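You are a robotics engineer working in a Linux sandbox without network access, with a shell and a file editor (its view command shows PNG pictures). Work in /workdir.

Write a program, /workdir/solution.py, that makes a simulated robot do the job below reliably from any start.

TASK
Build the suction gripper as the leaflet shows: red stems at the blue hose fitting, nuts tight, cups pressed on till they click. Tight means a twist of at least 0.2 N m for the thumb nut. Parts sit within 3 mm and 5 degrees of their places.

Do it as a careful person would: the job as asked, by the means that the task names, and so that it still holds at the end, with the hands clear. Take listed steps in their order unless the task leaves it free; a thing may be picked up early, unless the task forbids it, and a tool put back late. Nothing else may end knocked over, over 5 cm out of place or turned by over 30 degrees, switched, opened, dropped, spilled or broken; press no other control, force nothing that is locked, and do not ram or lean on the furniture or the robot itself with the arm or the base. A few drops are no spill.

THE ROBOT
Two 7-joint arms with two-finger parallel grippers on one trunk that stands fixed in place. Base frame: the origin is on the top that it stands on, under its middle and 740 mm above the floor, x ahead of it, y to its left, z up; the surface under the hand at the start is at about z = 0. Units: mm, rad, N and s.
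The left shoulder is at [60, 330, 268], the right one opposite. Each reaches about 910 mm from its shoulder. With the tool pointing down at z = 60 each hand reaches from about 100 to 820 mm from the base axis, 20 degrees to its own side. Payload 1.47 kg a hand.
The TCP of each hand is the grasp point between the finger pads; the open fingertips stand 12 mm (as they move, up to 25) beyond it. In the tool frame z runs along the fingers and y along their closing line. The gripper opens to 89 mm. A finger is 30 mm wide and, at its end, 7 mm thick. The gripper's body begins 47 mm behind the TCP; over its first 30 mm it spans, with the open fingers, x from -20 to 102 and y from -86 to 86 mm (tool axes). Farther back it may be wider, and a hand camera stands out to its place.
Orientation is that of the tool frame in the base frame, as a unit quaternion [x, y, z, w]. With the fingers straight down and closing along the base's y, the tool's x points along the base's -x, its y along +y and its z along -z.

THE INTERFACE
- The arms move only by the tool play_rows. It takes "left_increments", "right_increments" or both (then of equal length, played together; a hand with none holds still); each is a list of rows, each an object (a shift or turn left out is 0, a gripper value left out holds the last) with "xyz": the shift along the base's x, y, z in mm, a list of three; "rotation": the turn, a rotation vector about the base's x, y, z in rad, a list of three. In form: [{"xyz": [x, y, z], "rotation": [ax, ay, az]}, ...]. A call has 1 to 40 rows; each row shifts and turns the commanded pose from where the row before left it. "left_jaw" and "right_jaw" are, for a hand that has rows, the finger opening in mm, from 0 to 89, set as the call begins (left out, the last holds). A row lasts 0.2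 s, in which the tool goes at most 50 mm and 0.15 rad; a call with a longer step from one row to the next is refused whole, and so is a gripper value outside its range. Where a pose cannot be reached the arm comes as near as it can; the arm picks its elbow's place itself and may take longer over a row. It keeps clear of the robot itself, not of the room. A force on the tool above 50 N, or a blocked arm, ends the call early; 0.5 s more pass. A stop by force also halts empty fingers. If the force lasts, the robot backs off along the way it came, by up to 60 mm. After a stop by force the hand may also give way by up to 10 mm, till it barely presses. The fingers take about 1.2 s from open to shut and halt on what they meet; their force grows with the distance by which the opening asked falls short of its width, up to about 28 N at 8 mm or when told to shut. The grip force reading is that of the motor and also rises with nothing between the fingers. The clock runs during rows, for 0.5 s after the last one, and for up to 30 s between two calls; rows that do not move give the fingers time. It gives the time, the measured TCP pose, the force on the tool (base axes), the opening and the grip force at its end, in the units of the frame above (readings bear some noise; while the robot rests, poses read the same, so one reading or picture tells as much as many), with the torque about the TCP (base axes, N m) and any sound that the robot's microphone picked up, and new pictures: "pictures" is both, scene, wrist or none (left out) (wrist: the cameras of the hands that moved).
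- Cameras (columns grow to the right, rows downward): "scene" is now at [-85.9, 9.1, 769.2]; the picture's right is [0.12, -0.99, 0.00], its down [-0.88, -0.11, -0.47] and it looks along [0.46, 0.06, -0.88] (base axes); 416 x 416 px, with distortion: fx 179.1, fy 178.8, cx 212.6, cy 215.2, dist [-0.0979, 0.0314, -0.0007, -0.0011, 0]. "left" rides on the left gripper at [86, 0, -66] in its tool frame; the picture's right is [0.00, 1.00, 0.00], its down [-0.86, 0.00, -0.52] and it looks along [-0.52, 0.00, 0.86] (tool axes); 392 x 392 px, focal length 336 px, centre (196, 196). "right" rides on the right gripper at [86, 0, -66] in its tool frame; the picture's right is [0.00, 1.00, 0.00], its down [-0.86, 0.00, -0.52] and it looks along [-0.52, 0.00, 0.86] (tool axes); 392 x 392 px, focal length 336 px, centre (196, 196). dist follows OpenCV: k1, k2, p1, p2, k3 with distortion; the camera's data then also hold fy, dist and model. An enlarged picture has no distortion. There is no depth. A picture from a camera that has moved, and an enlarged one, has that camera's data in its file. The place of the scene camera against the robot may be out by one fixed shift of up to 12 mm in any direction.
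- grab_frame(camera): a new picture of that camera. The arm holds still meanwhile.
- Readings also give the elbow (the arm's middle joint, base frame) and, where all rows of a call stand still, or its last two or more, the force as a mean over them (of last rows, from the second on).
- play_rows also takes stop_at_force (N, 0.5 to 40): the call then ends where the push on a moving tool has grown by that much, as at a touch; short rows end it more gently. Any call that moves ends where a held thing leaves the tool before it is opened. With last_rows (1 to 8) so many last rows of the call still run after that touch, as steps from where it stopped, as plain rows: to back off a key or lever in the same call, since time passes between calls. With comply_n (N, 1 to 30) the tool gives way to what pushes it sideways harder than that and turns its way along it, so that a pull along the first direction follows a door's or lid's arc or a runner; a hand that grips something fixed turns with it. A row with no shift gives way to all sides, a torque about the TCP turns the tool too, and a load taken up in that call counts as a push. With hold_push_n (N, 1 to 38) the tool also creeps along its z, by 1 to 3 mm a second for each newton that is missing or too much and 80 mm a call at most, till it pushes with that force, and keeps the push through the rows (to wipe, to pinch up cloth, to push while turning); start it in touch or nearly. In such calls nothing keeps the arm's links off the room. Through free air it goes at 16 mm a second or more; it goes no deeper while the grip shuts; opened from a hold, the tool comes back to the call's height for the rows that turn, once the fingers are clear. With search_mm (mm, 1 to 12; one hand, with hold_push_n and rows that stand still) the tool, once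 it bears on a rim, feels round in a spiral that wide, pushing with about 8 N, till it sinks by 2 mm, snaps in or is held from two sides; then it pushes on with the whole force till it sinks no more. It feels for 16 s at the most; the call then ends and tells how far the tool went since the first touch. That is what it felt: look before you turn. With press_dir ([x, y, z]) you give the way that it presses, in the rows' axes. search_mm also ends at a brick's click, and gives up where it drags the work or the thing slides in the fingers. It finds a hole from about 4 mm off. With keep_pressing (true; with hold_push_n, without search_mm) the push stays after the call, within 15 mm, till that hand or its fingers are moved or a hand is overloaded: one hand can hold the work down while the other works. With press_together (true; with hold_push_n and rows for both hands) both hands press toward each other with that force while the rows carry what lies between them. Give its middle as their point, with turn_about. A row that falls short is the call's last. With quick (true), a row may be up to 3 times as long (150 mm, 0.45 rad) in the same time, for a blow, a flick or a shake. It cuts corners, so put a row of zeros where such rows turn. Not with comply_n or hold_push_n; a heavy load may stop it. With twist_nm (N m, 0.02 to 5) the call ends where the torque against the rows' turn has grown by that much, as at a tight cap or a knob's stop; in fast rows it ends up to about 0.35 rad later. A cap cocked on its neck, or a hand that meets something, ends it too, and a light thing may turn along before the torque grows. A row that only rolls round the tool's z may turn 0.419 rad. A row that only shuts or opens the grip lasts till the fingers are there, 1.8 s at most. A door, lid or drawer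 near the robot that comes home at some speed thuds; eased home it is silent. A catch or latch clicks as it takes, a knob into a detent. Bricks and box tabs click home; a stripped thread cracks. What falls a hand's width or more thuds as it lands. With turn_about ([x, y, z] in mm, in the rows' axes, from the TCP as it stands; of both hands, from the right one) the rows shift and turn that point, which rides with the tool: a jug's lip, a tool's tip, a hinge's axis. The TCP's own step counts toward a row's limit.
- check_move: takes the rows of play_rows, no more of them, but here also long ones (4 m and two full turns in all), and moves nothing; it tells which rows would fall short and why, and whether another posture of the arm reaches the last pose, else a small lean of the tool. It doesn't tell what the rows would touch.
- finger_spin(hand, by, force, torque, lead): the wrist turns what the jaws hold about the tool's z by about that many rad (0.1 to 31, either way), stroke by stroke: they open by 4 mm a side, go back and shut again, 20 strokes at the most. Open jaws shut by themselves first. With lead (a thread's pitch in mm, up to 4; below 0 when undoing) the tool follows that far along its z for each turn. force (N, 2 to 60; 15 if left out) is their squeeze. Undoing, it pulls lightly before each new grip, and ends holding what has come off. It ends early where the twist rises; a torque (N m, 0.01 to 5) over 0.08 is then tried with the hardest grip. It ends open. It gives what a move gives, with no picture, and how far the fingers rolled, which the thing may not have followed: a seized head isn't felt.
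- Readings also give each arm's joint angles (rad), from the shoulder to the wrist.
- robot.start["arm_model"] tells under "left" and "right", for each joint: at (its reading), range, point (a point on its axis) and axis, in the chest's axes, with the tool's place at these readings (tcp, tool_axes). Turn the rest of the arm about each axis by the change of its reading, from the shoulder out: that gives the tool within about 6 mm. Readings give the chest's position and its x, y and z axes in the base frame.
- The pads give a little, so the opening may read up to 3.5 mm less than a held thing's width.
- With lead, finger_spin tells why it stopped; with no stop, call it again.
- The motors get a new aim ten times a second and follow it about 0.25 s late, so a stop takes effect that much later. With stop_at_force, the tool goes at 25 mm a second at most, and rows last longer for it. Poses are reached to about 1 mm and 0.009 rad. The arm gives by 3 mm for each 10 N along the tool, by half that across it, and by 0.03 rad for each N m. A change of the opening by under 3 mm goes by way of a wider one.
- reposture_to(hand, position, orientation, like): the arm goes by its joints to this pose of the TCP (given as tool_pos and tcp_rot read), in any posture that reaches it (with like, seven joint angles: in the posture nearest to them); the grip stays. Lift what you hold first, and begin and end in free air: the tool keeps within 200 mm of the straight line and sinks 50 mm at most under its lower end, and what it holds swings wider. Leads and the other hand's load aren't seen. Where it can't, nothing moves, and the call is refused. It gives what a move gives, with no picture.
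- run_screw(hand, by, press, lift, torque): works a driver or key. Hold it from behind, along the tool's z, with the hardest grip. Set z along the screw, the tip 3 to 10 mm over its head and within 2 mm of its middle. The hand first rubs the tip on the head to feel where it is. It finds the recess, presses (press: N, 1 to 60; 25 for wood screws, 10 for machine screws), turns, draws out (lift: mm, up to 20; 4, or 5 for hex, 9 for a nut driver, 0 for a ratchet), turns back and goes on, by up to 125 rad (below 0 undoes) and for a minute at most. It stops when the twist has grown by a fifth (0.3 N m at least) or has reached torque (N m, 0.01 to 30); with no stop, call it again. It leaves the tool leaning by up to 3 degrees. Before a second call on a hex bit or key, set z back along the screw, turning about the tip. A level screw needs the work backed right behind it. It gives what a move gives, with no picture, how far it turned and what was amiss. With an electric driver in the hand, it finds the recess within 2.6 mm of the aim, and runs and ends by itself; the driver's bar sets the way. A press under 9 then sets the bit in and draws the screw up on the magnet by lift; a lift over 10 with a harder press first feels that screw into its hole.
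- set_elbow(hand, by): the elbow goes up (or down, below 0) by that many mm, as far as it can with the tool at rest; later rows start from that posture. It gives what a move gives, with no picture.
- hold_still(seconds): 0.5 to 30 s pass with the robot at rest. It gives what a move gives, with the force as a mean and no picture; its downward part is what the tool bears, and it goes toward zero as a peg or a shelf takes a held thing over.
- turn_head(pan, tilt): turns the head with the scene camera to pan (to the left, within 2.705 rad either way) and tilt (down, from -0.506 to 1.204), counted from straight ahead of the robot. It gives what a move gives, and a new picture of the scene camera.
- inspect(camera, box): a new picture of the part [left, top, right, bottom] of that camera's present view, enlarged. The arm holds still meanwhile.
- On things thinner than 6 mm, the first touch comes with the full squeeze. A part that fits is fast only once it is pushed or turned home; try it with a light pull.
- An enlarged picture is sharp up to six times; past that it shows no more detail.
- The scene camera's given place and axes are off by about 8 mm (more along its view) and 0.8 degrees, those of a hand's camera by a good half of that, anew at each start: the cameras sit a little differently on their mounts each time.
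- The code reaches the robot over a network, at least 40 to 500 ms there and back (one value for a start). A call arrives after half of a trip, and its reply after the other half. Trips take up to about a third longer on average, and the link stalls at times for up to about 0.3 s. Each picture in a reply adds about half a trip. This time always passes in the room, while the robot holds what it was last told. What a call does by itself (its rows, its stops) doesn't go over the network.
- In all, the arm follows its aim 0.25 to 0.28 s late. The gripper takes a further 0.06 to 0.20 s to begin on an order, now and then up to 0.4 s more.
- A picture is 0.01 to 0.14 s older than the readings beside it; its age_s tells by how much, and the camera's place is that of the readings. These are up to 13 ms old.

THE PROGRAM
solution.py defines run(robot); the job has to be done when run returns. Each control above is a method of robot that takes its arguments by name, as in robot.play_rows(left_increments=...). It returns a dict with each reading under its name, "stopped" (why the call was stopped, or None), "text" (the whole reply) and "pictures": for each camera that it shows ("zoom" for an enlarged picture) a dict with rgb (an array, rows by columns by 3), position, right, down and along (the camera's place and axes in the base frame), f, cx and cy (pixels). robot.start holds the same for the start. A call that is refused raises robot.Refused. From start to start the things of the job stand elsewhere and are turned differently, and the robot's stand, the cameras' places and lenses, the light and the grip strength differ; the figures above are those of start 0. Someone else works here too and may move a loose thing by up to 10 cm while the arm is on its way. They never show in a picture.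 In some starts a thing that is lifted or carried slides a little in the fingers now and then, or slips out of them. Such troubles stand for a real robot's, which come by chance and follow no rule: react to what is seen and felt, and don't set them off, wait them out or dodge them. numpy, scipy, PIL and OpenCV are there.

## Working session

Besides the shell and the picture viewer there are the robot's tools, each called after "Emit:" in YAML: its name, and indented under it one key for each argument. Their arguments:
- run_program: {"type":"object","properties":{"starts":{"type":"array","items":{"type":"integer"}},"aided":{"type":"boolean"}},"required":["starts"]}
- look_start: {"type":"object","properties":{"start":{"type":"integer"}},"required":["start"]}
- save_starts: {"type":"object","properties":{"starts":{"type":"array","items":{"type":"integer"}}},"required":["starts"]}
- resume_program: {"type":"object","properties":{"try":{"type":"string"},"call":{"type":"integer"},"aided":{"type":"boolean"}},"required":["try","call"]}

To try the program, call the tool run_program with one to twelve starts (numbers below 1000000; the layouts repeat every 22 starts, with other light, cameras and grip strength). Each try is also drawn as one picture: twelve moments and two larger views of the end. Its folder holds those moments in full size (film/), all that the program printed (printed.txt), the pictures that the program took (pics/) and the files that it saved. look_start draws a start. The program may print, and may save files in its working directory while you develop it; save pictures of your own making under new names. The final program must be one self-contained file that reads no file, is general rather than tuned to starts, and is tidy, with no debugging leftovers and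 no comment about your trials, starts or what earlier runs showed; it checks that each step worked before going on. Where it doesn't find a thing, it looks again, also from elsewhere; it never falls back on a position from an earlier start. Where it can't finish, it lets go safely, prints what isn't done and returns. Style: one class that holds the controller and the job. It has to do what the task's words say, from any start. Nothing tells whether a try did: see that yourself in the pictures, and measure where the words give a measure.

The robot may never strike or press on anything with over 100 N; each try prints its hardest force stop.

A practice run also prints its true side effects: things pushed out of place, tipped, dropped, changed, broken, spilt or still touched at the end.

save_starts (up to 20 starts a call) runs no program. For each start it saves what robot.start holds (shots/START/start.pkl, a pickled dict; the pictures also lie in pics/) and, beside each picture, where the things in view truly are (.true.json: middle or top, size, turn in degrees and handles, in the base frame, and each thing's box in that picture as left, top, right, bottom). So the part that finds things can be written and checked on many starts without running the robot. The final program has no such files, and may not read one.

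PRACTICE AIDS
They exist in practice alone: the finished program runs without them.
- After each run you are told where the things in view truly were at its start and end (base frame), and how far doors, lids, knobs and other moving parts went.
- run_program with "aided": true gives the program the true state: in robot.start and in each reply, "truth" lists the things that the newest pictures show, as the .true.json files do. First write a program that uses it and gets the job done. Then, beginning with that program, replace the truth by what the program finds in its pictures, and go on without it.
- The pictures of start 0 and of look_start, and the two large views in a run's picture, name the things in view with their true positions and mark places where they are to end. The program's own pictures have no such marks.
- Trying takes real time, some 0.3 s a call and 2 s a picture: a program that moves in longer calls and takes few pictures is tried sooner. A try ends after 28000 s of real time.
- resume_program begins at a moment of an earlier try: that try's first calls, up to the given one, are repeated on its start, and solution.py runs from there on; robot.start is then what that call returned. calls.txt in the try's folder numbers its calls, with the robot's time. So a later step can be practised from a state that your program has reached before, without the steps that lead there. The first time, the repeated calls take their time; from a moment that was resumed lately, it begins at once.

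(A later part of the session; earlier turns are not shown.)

```bash
cd /workdir && cat src/j_job.py src/z_run.py x_dev.py x_a.py x_b.py mk.py offl.py stats.py t4.py build.py ed.py
```

```text
    # ------------------------------------------------------------------------ putting the parts in
    def seat_pose(self, hand, held, seat, yaws=None):
        """The best tool pose that has the held part in its seat, or None."""
        width, points = KINDS[held.kind].width, self.obstacles(hand, arm=False)
        pitch, best = righting_pitch(held), (np.inf, None)
        if yaws is None:
            yaws = heading(seat.axes[:, 0]) + (np.array([0, np.pi]) if seat.kind == "bar" else YAWS)
        for yaw in yaws:
            pose = np.r_[seat.at - tool_axes(yaw, pitch) @ held.at, yaw, pitch]
            effort = max(strain(hand, pose), strain(hand, pose + [0, 0, seat.entry + 15, 0, 0]))
            roll = wrist_roll(hand, pose)
            cost = 2 * effort ** 2 + 0.1 * abs(roll - wrist_roll(hand, self.pose(hand))) + abs(roll) * (seat.kind == "nut")
            if effort < 0.92 + 0.08 * (len(yaws) == 1) and cost < best[0]:
                room = room_at(hand_boxes(width, width + 9), pose + [0, 0, FREE_FALL * (seat.kind == "filter"), 0, 0], points, UP)
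                if room > -1 - (len(yaws) == 1):
                    best = min(best, (cost + 3 / (2 + min(room, 10)), pose), key=lambda option: option[0])
        return best[1]

    def above_seat(self, hand, seat):
        return carried(self.held[hand], *self.measured(hand)).at[2] - seat.at[2]

    def bring(self, hand, seat):
        """Carries the held part to just above where it enters. Returns whether it got there."""
        yaws = list(heading(seat.axes[:, 0]) + (np.array([0, np.pi]) if seat.kind == "bar" else YAWS))
        there = False
        for _ in range(5):
            pose = self.seat_pose(hand, self.held[hand], seat, yaws)
            if pose is None or not self.holds(hand):
                break
            there = self.reach(hand, pose + [0, 0, seat.entry + 14, 0, 0], onward=[pose])
            if there:
                break
            yaws = [yaw for yaw in yaws if abs(wrap(yaw - pose[3])) > 0.4]
        if not self.check_held(hand) or not there:
            return False
        held = self.held[hand]
        along = held.axes[:, 0] @ tool_axes(0, pose[4]).T
        final = self.seat_pose(hand, held, seat, [pose[3] - np.arctan(along[1] / along[0]) * (seat.kind == "bar")])
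        if final is None or abs(final[4] - pose[4]) > 0.3:
            return False
        foot = held.at - UP @ axes_of(final) * height_of(held.kind) / 2
        return not self.close_in(hand, final, foot, UP, seat.entry + np.array([8, 4, 1.5]), stop_at_force=5)

    def lower(self, hand, seat, rest):
        """Lowers the held part to `rest` above its seat, giving way where it rubs. Returns whether it got there."""
        for force in (4, 6, 6, 8, 8):
            before = self.above_seat(hand, seat)
            self.shift(hand, -UP * (before - rest + 2), 1.5, stop_at_force=force)
            now = self.above_seat(hand, seat)
            if now < rest + 1.2 or now > before - 1 or not self.holds(hand):
                break
        return now < rest + 1.2

    def press(self, hand, force, **options):
        self.play(hand, [(np.zeros(3), np.zeros(3))] * 4, hold_push_n=force, press_dir=(-UP).tolist(), **options)

    def put_in(self, hand, seat, feel):
        """Brings the held part home, a nut to the start of its thread; with `feel`, it may feel round for the hole."""
        rest, self.sounds = THREAD * (seat.kind == "nut"), ""
        if self.lower(hand, seat, rest):
            self.press(hand, 6)
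        elif feel and self.holds(hand):
            self.press(hand, 8, search_mm=3)
        if seat.kind == "cup" and "snap" not in self.sounds and self.above_seat(hand, seat) < BARB - 2:
            self.press(hand, 18)
        home = self.holds(hand) and -3 < self.above_seat(hand, seat) - rest < 1.5 + FREE_FALL * (seat.kind == "filter")
        return home and (seat.kind != "cup" or "snap" in self.sounds)

    def tighten(self, hand, seat):
        """Starts the held nut on its thread, runs it down and tries its twist. Returns whether it is tight."""
        self.play(hand, [(np.zeros(3), -0.13 * UP)] * 12, hold_push_n=4, twist_nm=0.15,
                  turn_about=(self.measured(hand)[1] @ self.held[hand].at).tolist())
        middle = np.array([0, 0, fingertip(KINDS["nut"].width) - 2.7])
        pose = np.r_[seat.at + UP * (self.above_seat(hand, seat) + middle[2]), self.pose(hand)[3], 0]
        self.set_jaw(hand, KINDS["nut"].width + 10)
        self.held[hand] = None
        pose[3] -= wrist_roll(hand, pose)
        self.close_in(hand, np.r_[pose[:3], self.pose(hand)[3], 0], middle, UP, (0,))
        self.glide(hand, pose)
        self.close_in(hand, pose, middle, UP, (0,))
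        for _ in range(7):
            stopped = self.call("finger_spin", hand=hand, by=25, lead=LEAD, torque=2 * TIGHT)["stopped"]
            self.aim[hand] = self.measured(hand)
            if stopped:
                self.set_jaw(hand, 0)
                if self.width(hand) < KINDS["nut"].width - 5:
                    return False
                self.play(hand, [(np.zeros(3), -0.015 * UP)] * 4 + [(np.zeros(3), np.zeros(3))] * 2)
                if self.readings[hand + "_moment"][2] > 1.3 * TIGHT:
                    return True
        return False

    def install(self, number):
        """One go at filling a seat. Returns whether the part was left in it."""
        seat = self.seats[number]
        hand = self.fetch(seat)
        for attempt in range(3):
            if hand is None or not self.bring(hand, seat):
                break
            if self.put_in(hand, seat, feel=attempt > 0 or seat.kind != "bar"):
                fast = seat.kind != "nut" or self.tighten(hand, seat)
                self.let_go(hand, KINDS[seat.kind].width + 9, UP, max(45, seat.entry + 20))
                self.fitted[number] = seat
                if self.confirm(hand, number) and not fast:
                    del self.fitted[number]
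                    raise RuntimeError("a nut could not be tightened")
                return number in self.fitted
            self.shift(hand, UP * max(5.0, seat.entry + 14 - self.above_seat(hand, seat)), 3)
        if hand is not None and self.check_held(hand):
            self.set_down(hand)
        return False

    # ------------------------------------------------------------------------ checking the work
    def confirm(self, hand, number):
        """Looks whether a part is in its seat, in doubt from other sides too; if it is not, the seat is open again."""
        seat = self.seats[number]
        distance, radius = (250, None) if seat.kind == "bar" else (170, 50)
        view = self.look(hand, seat.at if radius else None, radius)
        for yaw in (*(self.pose(hand)[3] + np.array([1.0, -1.0, 2.5])), None):
            if view is not None and sits_in(seat, view):
                return True
            if yaw is not None:
                view = self.go_and_look(hand, seat.at, distance, yaw, view, radius)
        del self.fitted[number]
        self.dropped_at = seat.at
        return False

    def review(self):
        """Confirms all the fitted parts that are not yet covered."""
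        middle = np.r_[self.manifold[:2], PLATE_Z + 20]
        numbers = [number for number, seat in self.fitted.items() if seat.cover not in self.fitted]
        first = self.nearest_hand(middle)
        hand = next((hand for hand in (first, OTHER[first]) if numbers and self.go_and_look(hand, middle, 270)), first)
        for number in numbers:
            self.confirm(hand, number)

    # ------------------------------------------------------------------------ the job
    def build(self):
        self.find_bench()
        for hand in sorted(SHOULDER, key=lambda hand: np.linalg.norm(self.pose(hand)[:2] - self.manifold[:2])):
            self.calibrate(hand)
        self.survey()
        self.seats = seats_on(self.manifold)
        self.fill_seats()

    def open_seats(self):
        return [number for number in range(len(self.seats)) if number not in self.fitted]

    def fill_seats(self):
        setbacks = 0
        while self.open_seats():
            number = self.open_seats()[0]
            done = self.install(number)
            setbacks += not done
            if setbacks > 25:
                raise RuntimeError(f"a {self.seats[number].kind} would not go into its place")
            if not done or number in STEP_ENDS:
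                self.review()
            if self.dropped_at is not None:
                self.lost_at, self.dropped_at = self.dropped_at, None
                self.look_about(self.lost_at * [1, 1, 0], thorough=True)

    def withdraw(self):
        """Sets down what is still held, and takes both hands clear of the work."""
        for hand in SHOULDER:
            if self.holds(hand):
                self.set_down(hand)
        for hand in SHOULDER if self.fixed is not None else ():
            self.make_room(hand, np.r_[self.manifold[:2], PLATE_Z])

    def run(self):
        for step in (self.build, self.withdraw):
            try:
                step()
            except (RuntimeError, self.robot.Refused) as trouble:
                print(f"Stopped: {trouble}.")
        missing = [self.seats[number].kind for number in self.open_seats()] if self.seats else ["all parts"]
        print("Not fitted: " + ", ".join(missing) + "." if missing else "The suction gripper is built.")


def run(robot):
    Builder(robot).run()


# ---- development harness
import pickle, base64, zlib, time, traceback
NAME={'dust filter':'filter','long stem':'red stem','short stem':'grey stem','clamp bar':'bar','thumb nut':'nut','suction cup':'cup'}
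np.set_printoptions(precision=2,suppress=True,linewidth=200)
def show(p): return 'None' if p is None else '%s %s T%.0f s%.2f'%(p.kind,p.at.round(1),np.degrees(tilt_of(p)),p.score)
class Counting:
    def __init__(s,r): s.r=r; s.n=0; s.start=r.start; s.Refused=r.Refused
    def __getattr__(s,k):
        def f(**a):
            s.n+=1
            r=getattr(s.r,k)(**a)
            if k=='check_move' and 'fall short' in r['text']: s.log('  check:',r['text'][r['text'].find('('):][:150])
            return r
        return f
KEYS='aim mount pairs held scene_shift manifold leaflet board loose fitted cluttered failed_grips taken_from lost_at seats dropped_at'.split()
class Dev(Builder):
    def __init__(s,robot):
        super().__init__(Counting(robot)); s.views=[]; s.joints=[]; s.truth={}; s.states={}; s.depth=0; s.out=open('log.txt','w'); s.t0=time.time(); s.robot.log=s.log
    def log(s,*a):
        print('%4d %6.1f '%(s.robot.n,s.readings['t'])+' '*s.depth,*a,file=s.out,flush=True)
    def call(s,control,**a):
        r=super().call(control,**a)
        for o in r.get('truth') or []:
            if o['name'] in NAME: s.last_truth=r['truth']
        if control not in('grab_frame','inspect'):
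            s.joints.append((s.robot.n,control,*[(r[h+'_tool_pos'],r[h+'_elbow'],r[h+'_joint angles'],r[h+'_tcp_rot']) for h in SHOULDER],r['t']))
            h='left' if 'left_increments' in a or a.get('hand')=='left' else 'right'
            opt={k:v for k,v in a.items() if 'increments' not in k and k not in('press_dir','turn_about')}
            if r.get('stopped') or 'hold_push_n' in a or control=='finger_spin' or 'twist_nm' in a or 'heard' in r['text'].lower():
                extra=[l.split('; the commanded')[0] for l in r['text'].splitlines() if not l.startswith(('t:','left_','right_','chest','head','left joints','right joints'))]
                s.log('  >',control,opt,'|',' '.join(extra).replace('the force on the tool changed by as much as was asked','force')[:420],'| F',r[h+'_wrist_force'],'M',r[h+'_moment'],'w',r[h+'_grip_width'],'z',r[h+'_tool_pos'][2])
        return r
    def keep(s,v):
        d={k:x for k,x in vars(v).items() if k not in('rgb','cache')}
        d.update(jpg=cv2.imencode('.png',v.rgb.astype(np.uint8))[1].tobytes(),n=s.robot.n,truth=s.readings.get('truth'),held=pickle.loads(pickle.dumps(s.held)),why=s.why[-1] if s.why else '')
        s.views.append(d); return v
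    why=[]
    def look(s,*a,**k): return s.keep(super().look(*a,**k))
    def look_from_head(s,*a,**k): return s.keep(super().look_from_head(*a,**k))
    def true(s,p):
        T=[o for o in getattr(s,'last_truth',[]) if NAME.get(o['name'])==p.kind]
        if not T: return ''
        o=min(T,key=lambda o:np.linalg.norm(p.at-o['centre'])); return 'true-err %s T%d'%((p.at-o['centre']).round(1),o['tilt'])
    def state(s):
        d={k:getattr(s,k) for k in KEYS}; d['head']=Record(**{**vars(s.head),'rgb':np.empty((416,416,0)),'cache':{}}); d['n']=s.robot.n
        d['readings']={k:v for k,v in s.readings.items() if k not in('pictures','truth','arm_model','text')}
        return pickle.dumps(d)
    def restore(s,blob):
        d=pickle.loads(zlib.decompress(base64.b64decode(blob))); s.robot.n=d.pop('n'); r=d.pop('readings'); vars(s).update(d); s.readings={**r,**s.readings}
        s.fixed=fixed_points(s.manifold,s.leaflet); s.seats=seats_on(s.manifold); s.fitted={n:s.seats[n] for n in s.fitted}
def traced(name,before=None,after=None,state=False):
    base=getattr(Builder,name)
    def f(s,*a,**k):
        if state: s.states[(name,s.robot.n)]=s.state()
        if before: s.log(name,before(s,*a,**k))
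        s.depth+=1; s.why.append(name)
        try: r=base(s,*a,**k)
        finally: s.depth-=1; s.why.pop()
        if after: s.log(name,'->',after(s,r,*a,**k))
        return r
    setattr(Dev,name,f)
traced('calibrate',None,lambda s,r,h:(h,s.manifold))
traced('survey',None,lambda s,r:'leaflet %s board %s\n'%(s.leaflet,s.board and (s.board.at,round(np.degrees(heading(s.board.axes[:,0]))),round(s.board.score,2)))+'\n'.join('        '+show(p) for p in s.loose))
traced('install',lambda s,n:'%d %s real %.0f'%(n,show(s.seats[n]),time.time()-s.t0),lambda s,r,n:r,True)
traced('tighten',None,lambda s,r,h,seat:'%s M %s z %.1f'%(r,s.readings[h+'_moment'],s.measured(h)[0][2]),True)
traced('review',lambda s:'',None,True)
traced('look_about',None,lambda s,r,p,thorough=False:'%s '%p+'; '.join(show(q) for q in s.loose if np.linalg.norm(q.at-p)<200),True)
traced('search',lambda s,k,near:(k,near),lambda s,r,k,near:[show(p) for p in s.loose if p.kind==k])
traced('examine',None,lambda s,r,p,h,yaw=None:'%s %s %s %s'%(r,h,show(p),s.true(p)))
traced('take',None,lambda s,r,p,g:'%s direct %s %s pose %s jaw %.0f cost %.1f w %.1f'%(r,g.direct,g.hand,g.pose,g.jaw,g.cost,s.width(g.hand)))
traced('check_held',None,lambda s,r,h:'%s'%r if not r else 'at %s axis %s s%.2f %s'%(s.held[h].at,s.held[h].axes[:,2].round(3),s.held[h].score,s.true(carried(s.held[h],*s.measured(h)))))
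traced('set_down',lambda s,h:h,lambda s,r,h:show(s.loose[-1])+' pitch %.2f'%s.pose(h)[4])
traced('bring',None,lambda s,r,h,seat:'%s %s'%(r,s.held[h] and (carried(s.held[h],*s.measured(h)).at-seat.at)))
traced('put_in',None,lambda s,r,h,seat,feel:'%s %s'%(r,s.held[h] and (carried(s.held[h],*s.measured(h)).at-seat.at)),True)
traced('confirm',None,lambda s,r,h,n:'%d %s %s'%(n,r,s.true(s.seats[n])))
_travel=Builder.travel
def travel(s,h,goal,*a,**k):
    r=_travel(s,h,goal,*a,**k)
    if not r: s.log('travel failed',h,goal,'strain %.2f'%strain(h,goal))
    return r
Dev.travel=travel
def harness(robot,body,blob=None):
    b=Dev(robot)
    try:
        if blob: b.restore(blob)
        body(b)
    except Exception:
        b.log(traceback.format_exc()); print(traceback.format_exc()[-500:])
    b.states[('end',b.robot.n)]=b.state()
    print('fitted',len(b.fitted),'real',round(time.time()-b.t0))
    pickle.dump(dict(views=b.views,joints=b.joints,states=b.states,m=b.manifold,leaflet=b.leaflet),open('dev.pkl','wb'))
_tighten=Dev.tighten
def fast_tighten(s,hand,seat):
    if seat is s.seats[10] and REAL_NUT: return _tighten(s,hand,seat)
    s.play(hand, [(np.zeros(3), -0.13 * UP)] * 12, hold_push_n=4, twist_nm=0.15, turn_about=(s.measured(hand)[1] @ s.held[hand].at).tolist())
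    seat.at=seat.at+UP*THREAD
    return True
Dev.tighten=fast_tighten
REAL_NUT=True
def run(robot):
    harness(robot,lambda b:b.run())
def run(robot):
    def body(b):
        b.build=b.fill_seats
        b.run()
    harness(robot,body,BLOB)
# usage: mk.py run call body.py  -> solution.py that resumes from a saved state
import sys,glob,pickle,zlib,base64,subprocess
exec(open('lib.py').read())
D=pickle.load(open(glob.glob('runs/%s*/dev.pkl'%sys.argv[1])[0],'rb'))
if len(sys.argv)<3: print(list(D['states'])); sys.exit()
st=[v for k,v in D['states'].items() if k[1]==int(sys.argv[2])][0]
open('x_blob.py','w').write('BLOB=%r\n'%base64.b64encode(zlib.compress(st)).decode())
subprocess.run([sys.executable,'build.py','x_dev.py','x_blob.py',sys.argv[3]])
from lib import *
class Fake:
    Refused=KeyError
    def __init__(s,r): s.start=r
def builder(run,key=None):
    D=pickle.load(open(glob.glob('runs/%s/dev.pkl'%run)[0],'rb'))
    ks=[k for k in D['states'] if key is None or k[1]==key]
    d=pickle.loads(D['states'][ks[-1]]); r=d.pop('readings'); d.pop('n')
    b=Builder(Fake(r)); vars(b).update(d); b.fixed=fixed_points(b.manifold,b.leaflet); b.seats=seats_on(b.manifold)
    return b
import sys,glob,re,numpy as np
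for f in sorted(glob.glob('runs/%s*/log.txt'%sys.argv[1]),key=lambda f:int(re.search(r'start(\d+)',f)[1])):
    L=open(f).read().splitlines(); prev=None; kind=''; out=[]
    for i,l in enumerate(L):
        m=re.search(r'install (\d+) (\D+) \[',l)
        if m: kind=m[2]
        if 'examine ->' in l: prev=None
        m=re.search(r'check_held -> at \[(.*?)\] axis \[(.*?)\] s(\S+)',l)
        if m:
            a=np.array((m[1]+' '+m[2]).split(),float)
            if prev is not None and (np.linalg.norm(a[:3]-prev[:3])>1.5 or abs(a[3]-prev[3])>.04): out.append('slide@%s %s %s'%(l.split()[0],kind,(a-prev)[:4].round(2)))
            prev=a
        for k in ('install -> False','check_held -> False','take -> False','examine -> False','put_in -> False','bring -> False','tighten -> False','leant','Traceback','thud','crack'):
            if k in l: out.append('%s@%s %s'%(k.replace(' -> False','!'),l.split()[0],kind))
        if re.search(r'confirm -> \d+ False',l): out.append('confirm!@%s %s'%(l.split()[0],kind))
    print(f.split('/')[1],L[-1].split()[1] if L else '','; '.join(out[:14]))
import pickle,sys,numpy as np
np.set_printoptions(suppress=True,linewidth=200)
J=pickle.load(open('runs/%s/dev.pkl'%sys.argv[1],'rb'))['joints']
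for j in J:
    if int(sys.argv[2])<=j[0]<=int(sys.argv[3]):
        print(j[0],j[1][:6],'%.0f'%j[4],*['%s %s %s'%(np.array(a[0]).round().astype(int),np.array(a[1]).round().astype(int),np.array(a[2]).round(1)) for a,h in zip(j[2:4],'lr') if h in sys.argv[4]])
import sys,glob
parts=sys.argv[1:]
src=''.join(open(f).read() for f in sorted(glob.glob('src/[a-y]_*.py')))
for p in parts: src+=open(p).read()
open('solution.py','w').write(src)
compile(src,'solution.py','exec')
print(len(src.splitlines()),'lines')
def edit(path):
    global s,P
    P='/workdir/'+path; s=open(P).read()
def done(): open(P,'w').write(s)
def rep(a,b):
    global s
    assert s.count(a)==1,(s.count(a),a)
    s=s.replace(a,b); done()
def between(a,b,new):
    global s
    i=s.index(a); j=s.index(b,i) if b else len(s)
    s=s[:i]+new+s[j:]; done()
```

```bash
cd /workdir && cat src/d_parts.py src/e_detect.py
```

```text
# ---------------------------------------------------------------------------- the parts' shapes
# A part is a record of its kind, the place of its middle and its axes (z runs from its foot to its top).
def make_part(kind, at, axes):
    return Record(kind=kind, at=np.array(at, float), axes=np.array(axes, float), score=0.0, error=1.0)


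def height_of(kind):
    return KINDS[kind].profile[-1][0]


def radius_of(kind):
    return max(r for _, r in KINDS[kind].profile)


def tilt_of(part):
    """The angle from upright; filters and bars are alike at both ends."""
    up = part.axes[2, 2]
    return np.arccos(np.clip(abs(up) if part.kind in ("filter", "bar") else up, -1, 1))


def carried(part, at, axes):
    """A part known in the frame (at, axes), in the base frame."""
    return make_part(part.kind, at + axes @ part.at, axes @ part.axes)


def relative(part, at, axes):
    return make_part(part.kind, (part.at - at) @ axes, axes.T @ part.axes)


def hang(kind, axes):
    """How far the part's lowest point is below its middle."""
    if KINDS[kind].half:
        return np.abs(axes[2]) @ [*KINDS[kind].half, SLAB_Z / 2]
    z, r = np.array(KINDS[kind].profile, float).T
    return np.max(r * np.hypot(*axes[2, :2]) - (z - z[-1] / 2) * axes[2, 2])


@lru_cache(None)
def surface(kind):
    """Points on a part, about its middle."""
    if KINDS[kind].half:
        slab = block_points((0, 0, 0), *KINDS[kind].half, (-SLAB_Z / 2, 0, SLAB_Z / 2), 5)
        pegs = [tube_points((x, y, SLAB_Z / 2), (x, y, SLAB_Z / 2 + 7), 4, 4)
                for x in (-84, -28, 28, 84) for y in (-32, 32) if kind == "board"]
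        return np.vstack([slab] + pegs)
    z, r = np.array(KINDS[kind].profile, float).T
    corners = [(a, b) for a, b, c, d in zip(z, r, np.r_[0, r[:-1]], np.r_[r[1:], 0]) if b >= max(c, d)]
    rings = corners + [(a, np.interp(a, z, r)) for a in np.arange(0, z[-1], 5)] + [(0, r[0] / 2), (z[-1], r[-1] / 2)]
    return np.array([b * level(t) + UP * (a - z[-1] / 2) for a, b in rings
                     for t in np.linspace(0, 2 * np.pi, max(8, int(1.6 * b)), endpoint=False)])


def part_points(part):
    return part.at + surface(part.kind) @ part.axes.T


def circle(radius, z, spacing):
    """Points of a level circle, their tangents and their outward directions."""
    angles = np.linspace(0, 2 * np.pi, max(10, int(2 * np.pi * radius / spacing)), endpoint=False)
    out = np.c_[np.cos(angles), np.sin(angles), 0 * angles]
    return radius * out + UP * z, np.cross(UP, out), out


def slab_edges(kind, eye, spacing):
    half, lines = KINDS[kind].half, []
    for k in (0, 1):
        for side in (1, -1):
            out, along = side * np.eye(3)[k], np.eye(3)[1 - k]
            steps = np.arange(1 - half[1 - k], half[1 - k], spacing * (1, 3)[k])
            for z in (SLAB_Z / 2, -SLAB_Z / 2)[:1 + int(eye @ out > half[k] + 0.15 * eye[2])]:
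                points = out * half[k] + UP * z + np.outer(steps, along)
                lines.append((points, along + 0 * points, out + 0 * points))
    for x, r in KINDS[kind].holes:
        for depth in (0.0, CHAMFER):
            points, tangents, out = circle(r + CHAMFER - depth, SLAB_Z / 2 - depth, spacing * 1.5)
            lines.append((points + [x, 0, 0], tangents, out))
    return [np.vstack(column) for column in zip(*lines)]


def turned_edges(kind, eye, spacing, grey):
    """Outline of a turned part as seen from `eye`; with `grey`, also the edges within the outline."""
    z, r = np.array(KINDS[kind].profile, float).T
    z = z - z[-1] / 2
    normals = unit(np.vstack([[0, -1], np.c_[np.diff(z), -np.diff(r)], [0, 1]]))
    lines = []
    for i in range(len(z)):
        before, after = normals[i], normals[i + 1]
        if before[0] * after[1] - before[1] * after[0] > 0:
            points, tangents, out = circle(r[i], z[i], spacing)
            lines.append((points, tangents, out * (before + after)[0] + UP * (before + after)[1]))
        if i + 1 < len(z) and z[i + 1] - z[i] > 1.2:
            cosine = (r[i] - after[1] * (eye[2] - z[i]) / after[0]) / max(np.hypot(*eye[:2]), 1e-6)
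            for side in (1, -1) if abs(cosine) < 1 else ():
                out = level(heading(eye) + side * np.arccos(cosine))
                a, b = r[i] * out + UP * z[i], r[i + 1] * out + UP * z[i + 1]
                count = int(np.linalg.norm(np.cross(b - a, unit(eye))) / spacing) + 1
                points = a + np.outer((np.arange(count) + 0.5) / count, b - a)
                lines.append((points, unit(b - a) + 0 * points, out * after[0] + UP * after[1] + 0 * points))
    if KINDS[kind].hue is None:
        lines += [circle(1.5, z[-1], spacing / 2)]
    points, tangents, out = [np.vstack(column) for column in zip(*lines)]
    steps = np.geomspace(0.4, 2.2 * max(z[-1], r.max()), 22)
    q = points[:, None] + unit(eye - points)[:, None] * (steps if grey else np.r_[steps, -steps])[:, None]
    hidden = (np.hypot(q[..., 0], q[..., 1]) < np.interp(q[..., 2], z, r) - 0.08) & (np.abs(q[..., 2]) < z[-1] - 0.05)
    shown = ~hidden.any(1)
    return points[shown], tangents[shown], out[shown]


def edges_of(part, view, spacing=1.5, grey=False):
    """Points on the part's visible edges, with the outward normals across the line of sight."""
    eye = (view.at - part.at) @ part.axes
    if KINDS[part.kind].half:
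        points, tangents, out = slab_edges(part.kind, eye, spacing)
    else:
        points, tangents, out = turned_edges(part.kind, eye, spacing, grey or KINDS[part.kind].hue is None)
    normals = unit(np.cross(points - eye, tangents))
    normals *= np.where((normals * out).sum(1) < 0, -1, 1)[:, None]
    return part.at + points @ part.axes.T, normals @ part.axes.T


def behind_box(eye, points, low, high):
    d = points - eye
    d[np.abs(d) < 1e-9] = 1e-9
    a, b = (low - eye) / d, (high - eye) / d
    enter, leave = np.minimum(a, b).max(1), np.maximum(a, b).min(1)
    return (enter < leave) & (enter < 1) & (leave > 0)


def behind_fingers(view, points):
    if not hasattr(view, "tool"):
        return np.zeros(len(points), bool)
    at, axes = view.tool
    eye, points = (view.at - at) @ axes, (points - at) @ axes
    points[:, 1] = np.abs(points[:, 1])
    fingers = hand_boxes(view.width - 0.8, view.width + 1.0)[:2]
    return np.any([behind_box(eye * [1, 0, 1], points, *box) for box in fingers], 0)


# ---------------------------------------------------------------------------- seeing the parts
def colour_of(view):
    """Hue (0 red, pi/2 yellow, -pi/2 blue), saturation and chroma of each pixel, with the colour cast taken out."""
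    if "colour" not in view.cache:
        rgb = cv2.GaussianBlur(view.rgb, (0, 0), 0.6)
        pixels = rgb[::4, ::4].reshape(-1, 3) + 1
        plain = pixels[(np.ptp(pixels, axis=1) < 0.25 * pixels.max(1)) & (pixels.max(1) > 35)]
        if len(plain) > 100:
            rgb = rgb / np.median(plain / plain.mean(1, keepdims=True), 0)
        u, v = rgb[..., 0] - rgb[..., 1], rgb[..., :2].mean(2) - rgb[..., 2]
        chroma = np.hypot(u, v)
        view.cache["colour"] = np.arctan2(v, u), chroma / (rgb.mean(2) + 10), chroma
    return view.cache["colour"]


def likeness(view, kind):
    """The image in which the kind's edges are sought: 1 on its colour and 0 elsewhere, or brightness if it is grey."""
    if KINDS[kind].hue is None:
        return log_grey(view)
    if kind not in view.cache:
        hue, saturation, chroma = colour_of(view)
        gate = np.clip((0.55 - np.abs(wrap(hue - KINDS[kind].hue))) / 0.25, 0, 1)
        strongest, vivid = [cv2.dilate(image * gate, np.ones((5, 5))) for image in (chroma, saturation)]
        mask = np.clip(chroma * gate / (strongest + 1), 0, 0.85) / 0.85 * np.clip((vivid - 0.15) / 0.2, 0, 1)
        view.cache[kind] = mask.astype(np.float32)
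    return view.cache[kind]


def filling(part, view):
    """The share of the part's face that has its colour in the picture."""
    points = part.at + surface(part.kind) * (0.6, 0.6, 0.9) @ part.axes.T
    pixels = project(view, points)
    pixels = pixels[in_picture(view, pixels) & ~behind_fingers(view, points)]
    if not len(pixels):
        return 0.0
    hue, saturation, _ = [image[tuple(np.round(pixels).astype(int).T[::-1])] for image in colour_of(view)]
    if KINDS[part.kind].hue is None:
        return np.mean(saturation < 0.25)
    return np.mean((saturation > 0.2) * np.clip((0.26 - np.abs(wrap(hue - KINDS[part.kind].hue))) / 0.12, 0, 1))


def seek_edges(part, view, reach, grey=False):
    """For each edge point in sight: how far out (mm) the picture's edge lies, and how clear it is (0 to 1)."""
    grey = grey or KINDS[part.kind].hue is None
    points, normals = edges_of(part, view, grey=grey)
    pixels = project(view, points)
    shown = in_picture(view, pixels, 2) & ~behind_fingers(view, points)
    if shown.sum() < 8:
        return None
    points, normals, pixels = points[shown], normals[shown], pixels[shown]
    outward = project(view, points + normals) - pixels
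    scale = np.median(np.linalg.norm(outward, axis=1))
    step = max(0.5 / scale, reach / 20)
    offsets = np.arange(-1, 1.001, 1 / (np.ceil(reach / step) + 4)) * (np.ceil(reach / step) + 4) * step
    places = pixels[:, None] + offsets[:, None] * outward[:, None]
    aside = outward[:, None, ::-1] * [1, -1] * max(0.4, 0.8 / scale)
    image = log_grey(view) if grey else likeness(view, part.kind)
    lines = np.mean([sample(image, places + k * aside) for k in (-1, 0, 1)], 0)
    slope = -ndimage.gaussian_filter1d(lines, 1.5, axis=1, order=1, mode="nearest") / (step * scale)
    slope = np.abs(slope) if grey else slope
    clear = np.clip(slope * max(1.0, 2 * step * scale) / (0.025 if grey else 0.1), 0, None)
    peak = (slope[:, 1:-1] >= slope[:, :-2]) & (slope[:, 1:-1] > slope[:, 2:])
    k = 1 + np.argmax(peak * np.minimum(clear, 1 + 0.1 * clear)[:, 1:-1] * np.exp(-(offsets[1:-1] / reach) ** 2), 1)
    rows = np.arange(len(k))
    a, b, c = slope[rows, k - 1], slope[rows, k], slope[rows, k + 1]
    offset = offsets[k] + step * np.clip(0.5 * (c - a) / np.maximum(2 * b - a - c, 1e-9), -0.5, 0.5)
    clear = np.clip(1.4 * clear[rows, k] - 0.4, 0, 1) * peak[rows, k - 1]
    return Record(points=points, normals=normals, offset=offset, pixel=1 / scale, share=shown.mean(), clear=clear,
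                  borne=clear * np.exp(-0.5 * (offset / (0.45 + 0.45 / scale)) ** 2))


def agreement(part, views):
    """The share of the part's edges that the pictures bear out, if its colour is right too."""
    scores = []
    for view in views:
        edges = seek_edges(part, view, 1.5)
        if edges is None:
            scores.append(0.0)
            continue
        score = edges.borne.mean()
        if part.kind == "bar":
            inner = np.abs((edges.points - part.at) @ part.axes[:, 1]) < radius_of("bar") - 0.5
            score = np.sqrt(edges.borne[inner].mean() * edges.borne[~inner].mean()) if 0 < inner.mean() < 1 else 0.0
        scores.append(score * min(1.0, edges.share / 0.5) * min(1.0, filling(part, view) / 0.75))
    return float(np.mean(scores))


def fit_part(start, views, slack, frame=np.eye(3), reaches=(4, 3, 2, 1.2, 1)):
    """Moves a part onto its edges in the views. `slack`: the expected shifts and turns along the axes of `frame`."""
    part = make_part(start.kind, start.at, start.axes)
    stiffness = np.diag(1 / np.asarray(slack, float) ** 2)
    for reach in reaches:
        found = [e for e in (seek_edges(part, view, reach) for view in views) if e is not None]
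        if not found:
            return part
        jacobian = np.vstack([np.c_[e.normals @ frame, np.cross(e.points - part.at, e.normals) @ frame] for e in found])
        offset, clear, spread = np.concatenate(
            [[e.offset, e.clear, 0 * e.offset + 0.25 * reach + 0.2 * e.pixel] for e in found], 1)
        moved = np.r_[(part.at - start.at) @ frame, rotvec(part.axes @ start.axes.T) @ frame]
        change = np.zeros(6)
        for _ in range(5):
            weight = 0.15 * clear / (spread ** 2 + (offset - jacobian @ change) ** 2 * 2)
            change = np.linalg.solve(jacobian.T * weight @ jacobian + stiffness,
                                     jacobian.T @ (weight * offset) - stiffness @ moved)
        part.at, part.axes = part.at + frame @ change[:3], turn(frame @ change[3:]) @ part.axes
    part.score = agreement(part, views)
    return part


RESTING = (30, 30, 0.02, 0.002, 0.002, 1)


def resting_axes(kind, lying=True):
    tilts = KINDS[kind].tilts[:None if lying else 1]
    return [turn(UP * yaw) @ turn([0, tilt, 0]) for tilt in tilts
            for yaw in np.arange(0, np.pi if kind == "filter" else 2 * np.pi, np.pi / 8 if np.sin(tilt) > 0.1 else 7)]


def slope_maps(view, kind, shrink):
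    """Edge directions for matching: signed for a colour, doubled in angle for grey."""
    if (kind, shrink) not in view.cache:
        image = likeness(view, kind)
        size = len(image) // shrink
        image = cv2.resize(image[:size * shrink, :size * shrink], (size, size), interpolation=cv2.INTER_AREA)
        slope = (cv2.Sobel(image, cv2.CV_32F, 1, 0) + 1j * cv2.Sobel(image, cv2.CV_32F, 0, 1)) / 8
        length = np.abs(slope) + 1e-9
        field = (slope / length) ** 2 * length / (length + 0.025) if KINDS[kind].hue is None else -slope / (length + 0.08)
        view.cache[kind, shrink] = np.pad(ndimage.gaussian_filter(field, 0.6).astype(np.complex64), 200)
    return view.cache[kind, shrink]


def match(view, kind, pixel, reach, floor, lying=True):
    """For each way to rest on `floor`, the best place within `reach` pixels of `pixel`; the best first."""
    distance = np.linalg.norm(on_plane(view, pixel, floor + 10) - view.at)
    shrink = max(1, int(0.9 * view.f / distance))
    field, n = slope_maps(view, kind, shrink), int(np.clip(reach / shrink, 1, 60))
    found = []
    for axes in resting_axes(kind, lying):
        z = floor + hang(kind, axes)
        points, normals = edges_of(make_part(kind, on_plane(view, pixel, z), axes), view, 2.0)
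        pixels = project(view, points)
        outward = unit(project(view, points + normals) - pixels) @ [1, -1j]
        spots = np.clip(np.round((pixels + 0.5) / shrink - 0.5).astype(int) + 200, n, len(field) - n - 1)
        total = np.zeros((2 * n + 1, 2 * n + 1), np.complex64)
        for (u, v), way in zip(spots, outward ** (2 if KINDS[kind].hue is None else 1)):
            total += field[v - n:v + n + 1, u - n:u + n + 1] * np.complex64(way)
        v, u = np.unravel_index(np.argmax(total.real), total.shape)
        part = make_part(kind, on_plane(view, pixel + shrink * np.array([u - n, v - n]), z), axes)
        part.score = total.real[v, u] / len(spots)
        found.append(part)
    return sorted(found, key=lambda part: -part.score)


def candidates(view, kind):
    """(pixel, reach) of the places in a picture where a turned part of this kind may be."""
    if KINDS[kind].hue is None:
        busy = np.abs(slope_maps(view, kind, 1))[200:-200, 200:-200] > 0.5
        return [(np.array([u + 20.0, v + 20.0]), 20) for u in range(0, len(busy), 40) for v in range(0, len(busy), 40)
                if busy[max(v - 8, 0):v + 48, max(u - 8, 0):u + 48].sum() > 25]
    count, labels, stats, middles = cv2.connectedComponentsWithStats((likeness(view, kind) > 0.5).astype(np.uint8))
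    found = []
    for k in range(1, count):
        scale = view.f / np.linalg.norm(on_plane(view, middles[k], 10) - view.at)
        area = stats[k, cv2.CC_STAT_AREA] / (scale ** 2 * np.pi * radius_of(kind) ** 2)
        if 0.3 < area < 7:
            rows, columns = np.nonzero(labels == k)
            ends = np.c_[columns, rows][[columns.argmin(), columns.argmax(), rows.argmin(), rows.argmax()]]
            inward = ends + unit(middles[k] - ends) * scale * radius_of(kind)
            found += [(p, 9 * scale) for p in ([middles[k]] if area < 1.7 else [middles[k], *inward])]
    return found


def find_bars(view, middle, half):
    def rate(flat):
        down, across = np.gradient(flat.astype(np.float32))
        length = np.hypot(down, across) + 1e-9
        strength = length / (length + 0.03)
        lines = strength * (down ** 2 - across ** 2) / length ** 2
        sides = [np.maximum(box_mean(lines, 2, 104, 0, 0, y), 0) for y in (12, -12)]
        holes = np.mean([box_mean(strength, 2, r, r, x) for x, r in KINDS["bar"].holes], 0)
        plain = np.mean([box_mean(strength, 2, 16, 6, x) for x in (-66, 0, 66)], 0)
        return np.sqrt(sides[0] * sides[1]) * np.maximum(holes - plain, 0)

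    bars = []
    for rating, pose in scan(view, [log_grey(view)], middle, half, SLAB_Z, 2.0, np.arange(0, np.pi, 0.035), rate)[:40]:
        at = np.r_[pose[:2], SLAB_Z / 2]
        if rating > 0.05 and all(np.linalg.norm(at - other.at) > 22 for other in bars):
            bars.append(fit_part(make_part("bar", at, turn(UP * pose[2])), [view], RESTING))
    return bars


def out_of_sight(eye, points, manifold, leaflet):
    """Whether the points lie in or behind the manifold or the leaflet."""
    hidden = np.zeros(len(points), bool)
    slope = np.arctan2(LEAFLET_DEPTH, LEAFLET_Z)
    for pose, lean, low, high in ((manifold, 0, (-110, -50, 27), (110, 50, PLATE_Z)), (manifold, 0, (-62, -62, 0), (62, 62, 27)),
                                  (manifold, 0, (110, -9, 29), (144, 9, 47)),
                                  (leaflet, slope, (0, -LEAFLET_HALF, -40), (90, LEAFLET_HALF, 285))):
        axes, at = turn(UP * pose[2]) @ turn([0, lean, 0]), np.r_[pose[:2], 0]
        hidden |= behind_box((eye - at) @ axes, (points - at) @ axes, np.array(low), np.array(high))
    return hidden


def on_bench(points, manifold):
    """Whether the points lie on the stretch of bench where the kit is laid out."""
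    local = (points - np.r_[manifold[:2], 0]) @ turn(UP * manifold[2])
    return (np.abs(local[..., 0]) < 760) & (np.abs(local[..., 1]) < 380)


def crosses(eye, point, part):
    """Whether the line of sight to a point runs through a part."""
    return np.linalg.norm(np.cross(part_points(part) - eye, unit(point - eye)), axis=1).min() < 3.0


def separation(part, other):
    """The distance from a part's middle to another's; a bar counts along its whole length."""
    local = (part.at - other.at) @ other.axes
    return np.linalg.norm(local - [np.clip(local[0], -95, 95) * (other.kind == "bar"), 0, 0])


def merit(part):
    """The score, less a little for the rarer ways to lie."""
    return part.score - (tilt_of(part) > 0.5) * (0.02 if part.kind == "cup" else 0.15)


def find_board(view, manifold, leaflet):
    """The pale parts board, if the picture shows it."""
    x, y = KINDS["board"].half
    rims = [((x / 2 - 4, 0), (i * x / 2, j * y), (0, 4 * j)) for i, j in CORNERS]
    rims += [((0, y / 2 - 4), (i * x, j * y / 2), (4 * i, 0)) for i, j in CORNERS]

    def rate(flat):
        steps = [box_mean(flat, 4, *size, *np.subtract(place, out)) - box_mean(flat, 4, *size, *np.add(place, out))
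                 for size, place, out in rims]
        slope = np.hypot(*np.gradient(flat))
        return np.sqrt(np.clip(steps, 0, 0.15)).mean(0) * (1.3 - box_mean(np.minimum(slope / 0.06, 1), 4, x - 12, y - 12))

    middle = on_plane(view, np.full(2, len(view.rgb) / 2), SLAB_Z)
    boards = []
    for _, pose in scan(view, [log_grey(view)], middle, 280, SLAB_Z, 4.0, np.arange(0, np.pi, 0.05), rate)[:60]:
        board = make_part("board", np.r_[pose[:2], SLAB_Z / 2], turn(UP * pose[2]))
        if out_of_sight(view.at, part_points(board), manifold, leaflet).mean() < 0.15:
            boards.append(fit_part(board, [view], RESTING, reaches=(7, 5, 3, 2)))
    return max((board for board in boards if board.score > 0.55), key=merit, default=None)


def detect(view, kinds, manifold, leaflet, taken=(), thorough=False):
    """The loose parts of these kinds that a picture shows, the surest first. `taken`: the parts that aren't loose."""
    found = []
    for kind in kinds:
        if kind == "bar":
            corners = on_plane(view, np.array([[0.2, 0.25], [0.8, 0.25], [0.2, 0.8], [0.8, 0.8]]) * len(view.rgb), SLAB_Z)
            middle = corners.mean(0)
            bars = find_bars(view, middle, min(1.3 * np.linalg.norm(corners - middle, axis=1).max(), 260))
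            found += [bar for bar in bars if out_of_sight(view.at, part_points(bar), manifold, leaflet).mean() < 0.3]
            continue
        for pixel, reach in candidates(view, kind):
            over = (on_plane(view, pixel, PLATE_Z + 6) - np.r_[manifold[:2], 0]) @ turn(UP * manifold[2])
            floor = PLATE_Z * np.all(np.abs(over[:2]) < PLATE_HALF)
            place = on_plane(view, pixel, floor + min(height_of(kind) / 2, 12))[None]
            if np.linalg.norm(place - view.at) > 1100 or not on_bench(place, manifold)[0]:
                continue
            if out_of_sight(view.at, place, manifold, leaflet)[0] or behind_fingers(view, place)[0]:
                continue
            guesses = match(view, kind, pixel, reach, floor, thorough or KINDS[kind].hue is not None)
            found += [fit_part(guess, [view], RESTING) for guess in guesses[:4] if guess.score > max(0.2, 0.8 * guesses[0].score)]
    kept = []
    for part in sorted(found, key=lambda part: -merit(part)):
        alike = [other for other in [*taken, *kept] if other.kind == part.kind]
        before = [other for other in [*taken, *kept] if other.kind != "bar" or any(other is t for t in taken)]
        if part.score < 0.3 or any(separation(part, other) < 1.6 * radius_of(part.kind) for other in alike):
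            continue
        if part.kind == "bar" or merit(part) > 0.75 or not any(crosses(view.at, part.at, other) for other in before):
            kept.append(part)
    return kept


def locate(part, views):
    """A part's pose from views on different sides, whatever it rests on and however it lies."""
    if KINDS[part.kind].half:
        return fit_part(part, views, (8, 8, 2, 0.01, 0.02, 0.1), part.axes, reaches=(6, 4, 3, 2, 1.2, 1))
    floor, guesses = part.at[2] - hang(part.kind, part.axes), [part]
    for view in views[-2:]:
        reach = 12 * view.f / np.linalg.norm(part.at - view.at)
        for z in (0.0, SLAB_Z) if floor < 25 else (floor,):
            guesses += match(view, part.kind, project(view, part.at), reach, z)[:4]
    fits = sorted((fit_part(guess, views, (5, 5, 3, 0.15, 0.15, 0.3)) for guess in guesses), key=lambda p: -p.score)

    def support(fit):
        inner = [edges.borne for edges in (seek_edges(fit, view, 1.5, grey=True) for view in views) if edges is not None]
        sunk = max(0.0, hang(fit.kind, fit.axes) - fit.at[2] - 1)
        return merit(fit) + 0.6 * np.mean([borne.mean() for borne in inner] or [0]) - 0.1 * sunk

    best = max((fit for fit in fits if fit.score >= fits[0].score - 0.15), key=support)
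    if np.sin(tilt_of(best)) < 0.2:
        upright = make_part(best.kind, best.at, np.diag([1, *np.sign(best.axes[2, [2, 2]])]))
        upright = fit_part(upright, views, (5, 5, 3, 0.002, 0.002, 1), reaches=(2, 1.2, 1))
        best = upright if upright.score > best.score - 0.1 else best
    for z in (0.0, SLAB_Z, PLATE_Z):
        if abs(best.at[2] - hang(best.kind, best.axes) - z) < 1.8:
            best.at[2] = z + hang(best.kind, best.axes)
            best = fit_part(best, views, RESTING, reaches=(1.2, 1))
    return best


def is_bare(view, place, taken):
    """Whether the picture shows plain bench round a place."""
    grey, places, seen = top_view(view, log_grey(view), (*place[:2], 0), 44, 44, 0, 1.0)
    points = places.reshape(-1, 3)
    seen = seen.ravel() & (np.linalg.norm(points - place, axis=1) < 44) & ~behind_fingers(view, points)
    for part in taken:
        if np.linalg.norm(part.at - view.at) < 200:
            seen &= cKDTree(rays(view, project(view, part_points(part)))).query(unit(points - view.at))[0] > 0.04
    seen = ndimage.binary_erosion(seen.reshape(grey.shape), iterations=4)
    slope = ndimage.gaussian_gradient_magnitude(grey, 1.0)
    return seen.sum() > 2000 and np.sum(slope[seen] > 0.04) < 12
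```

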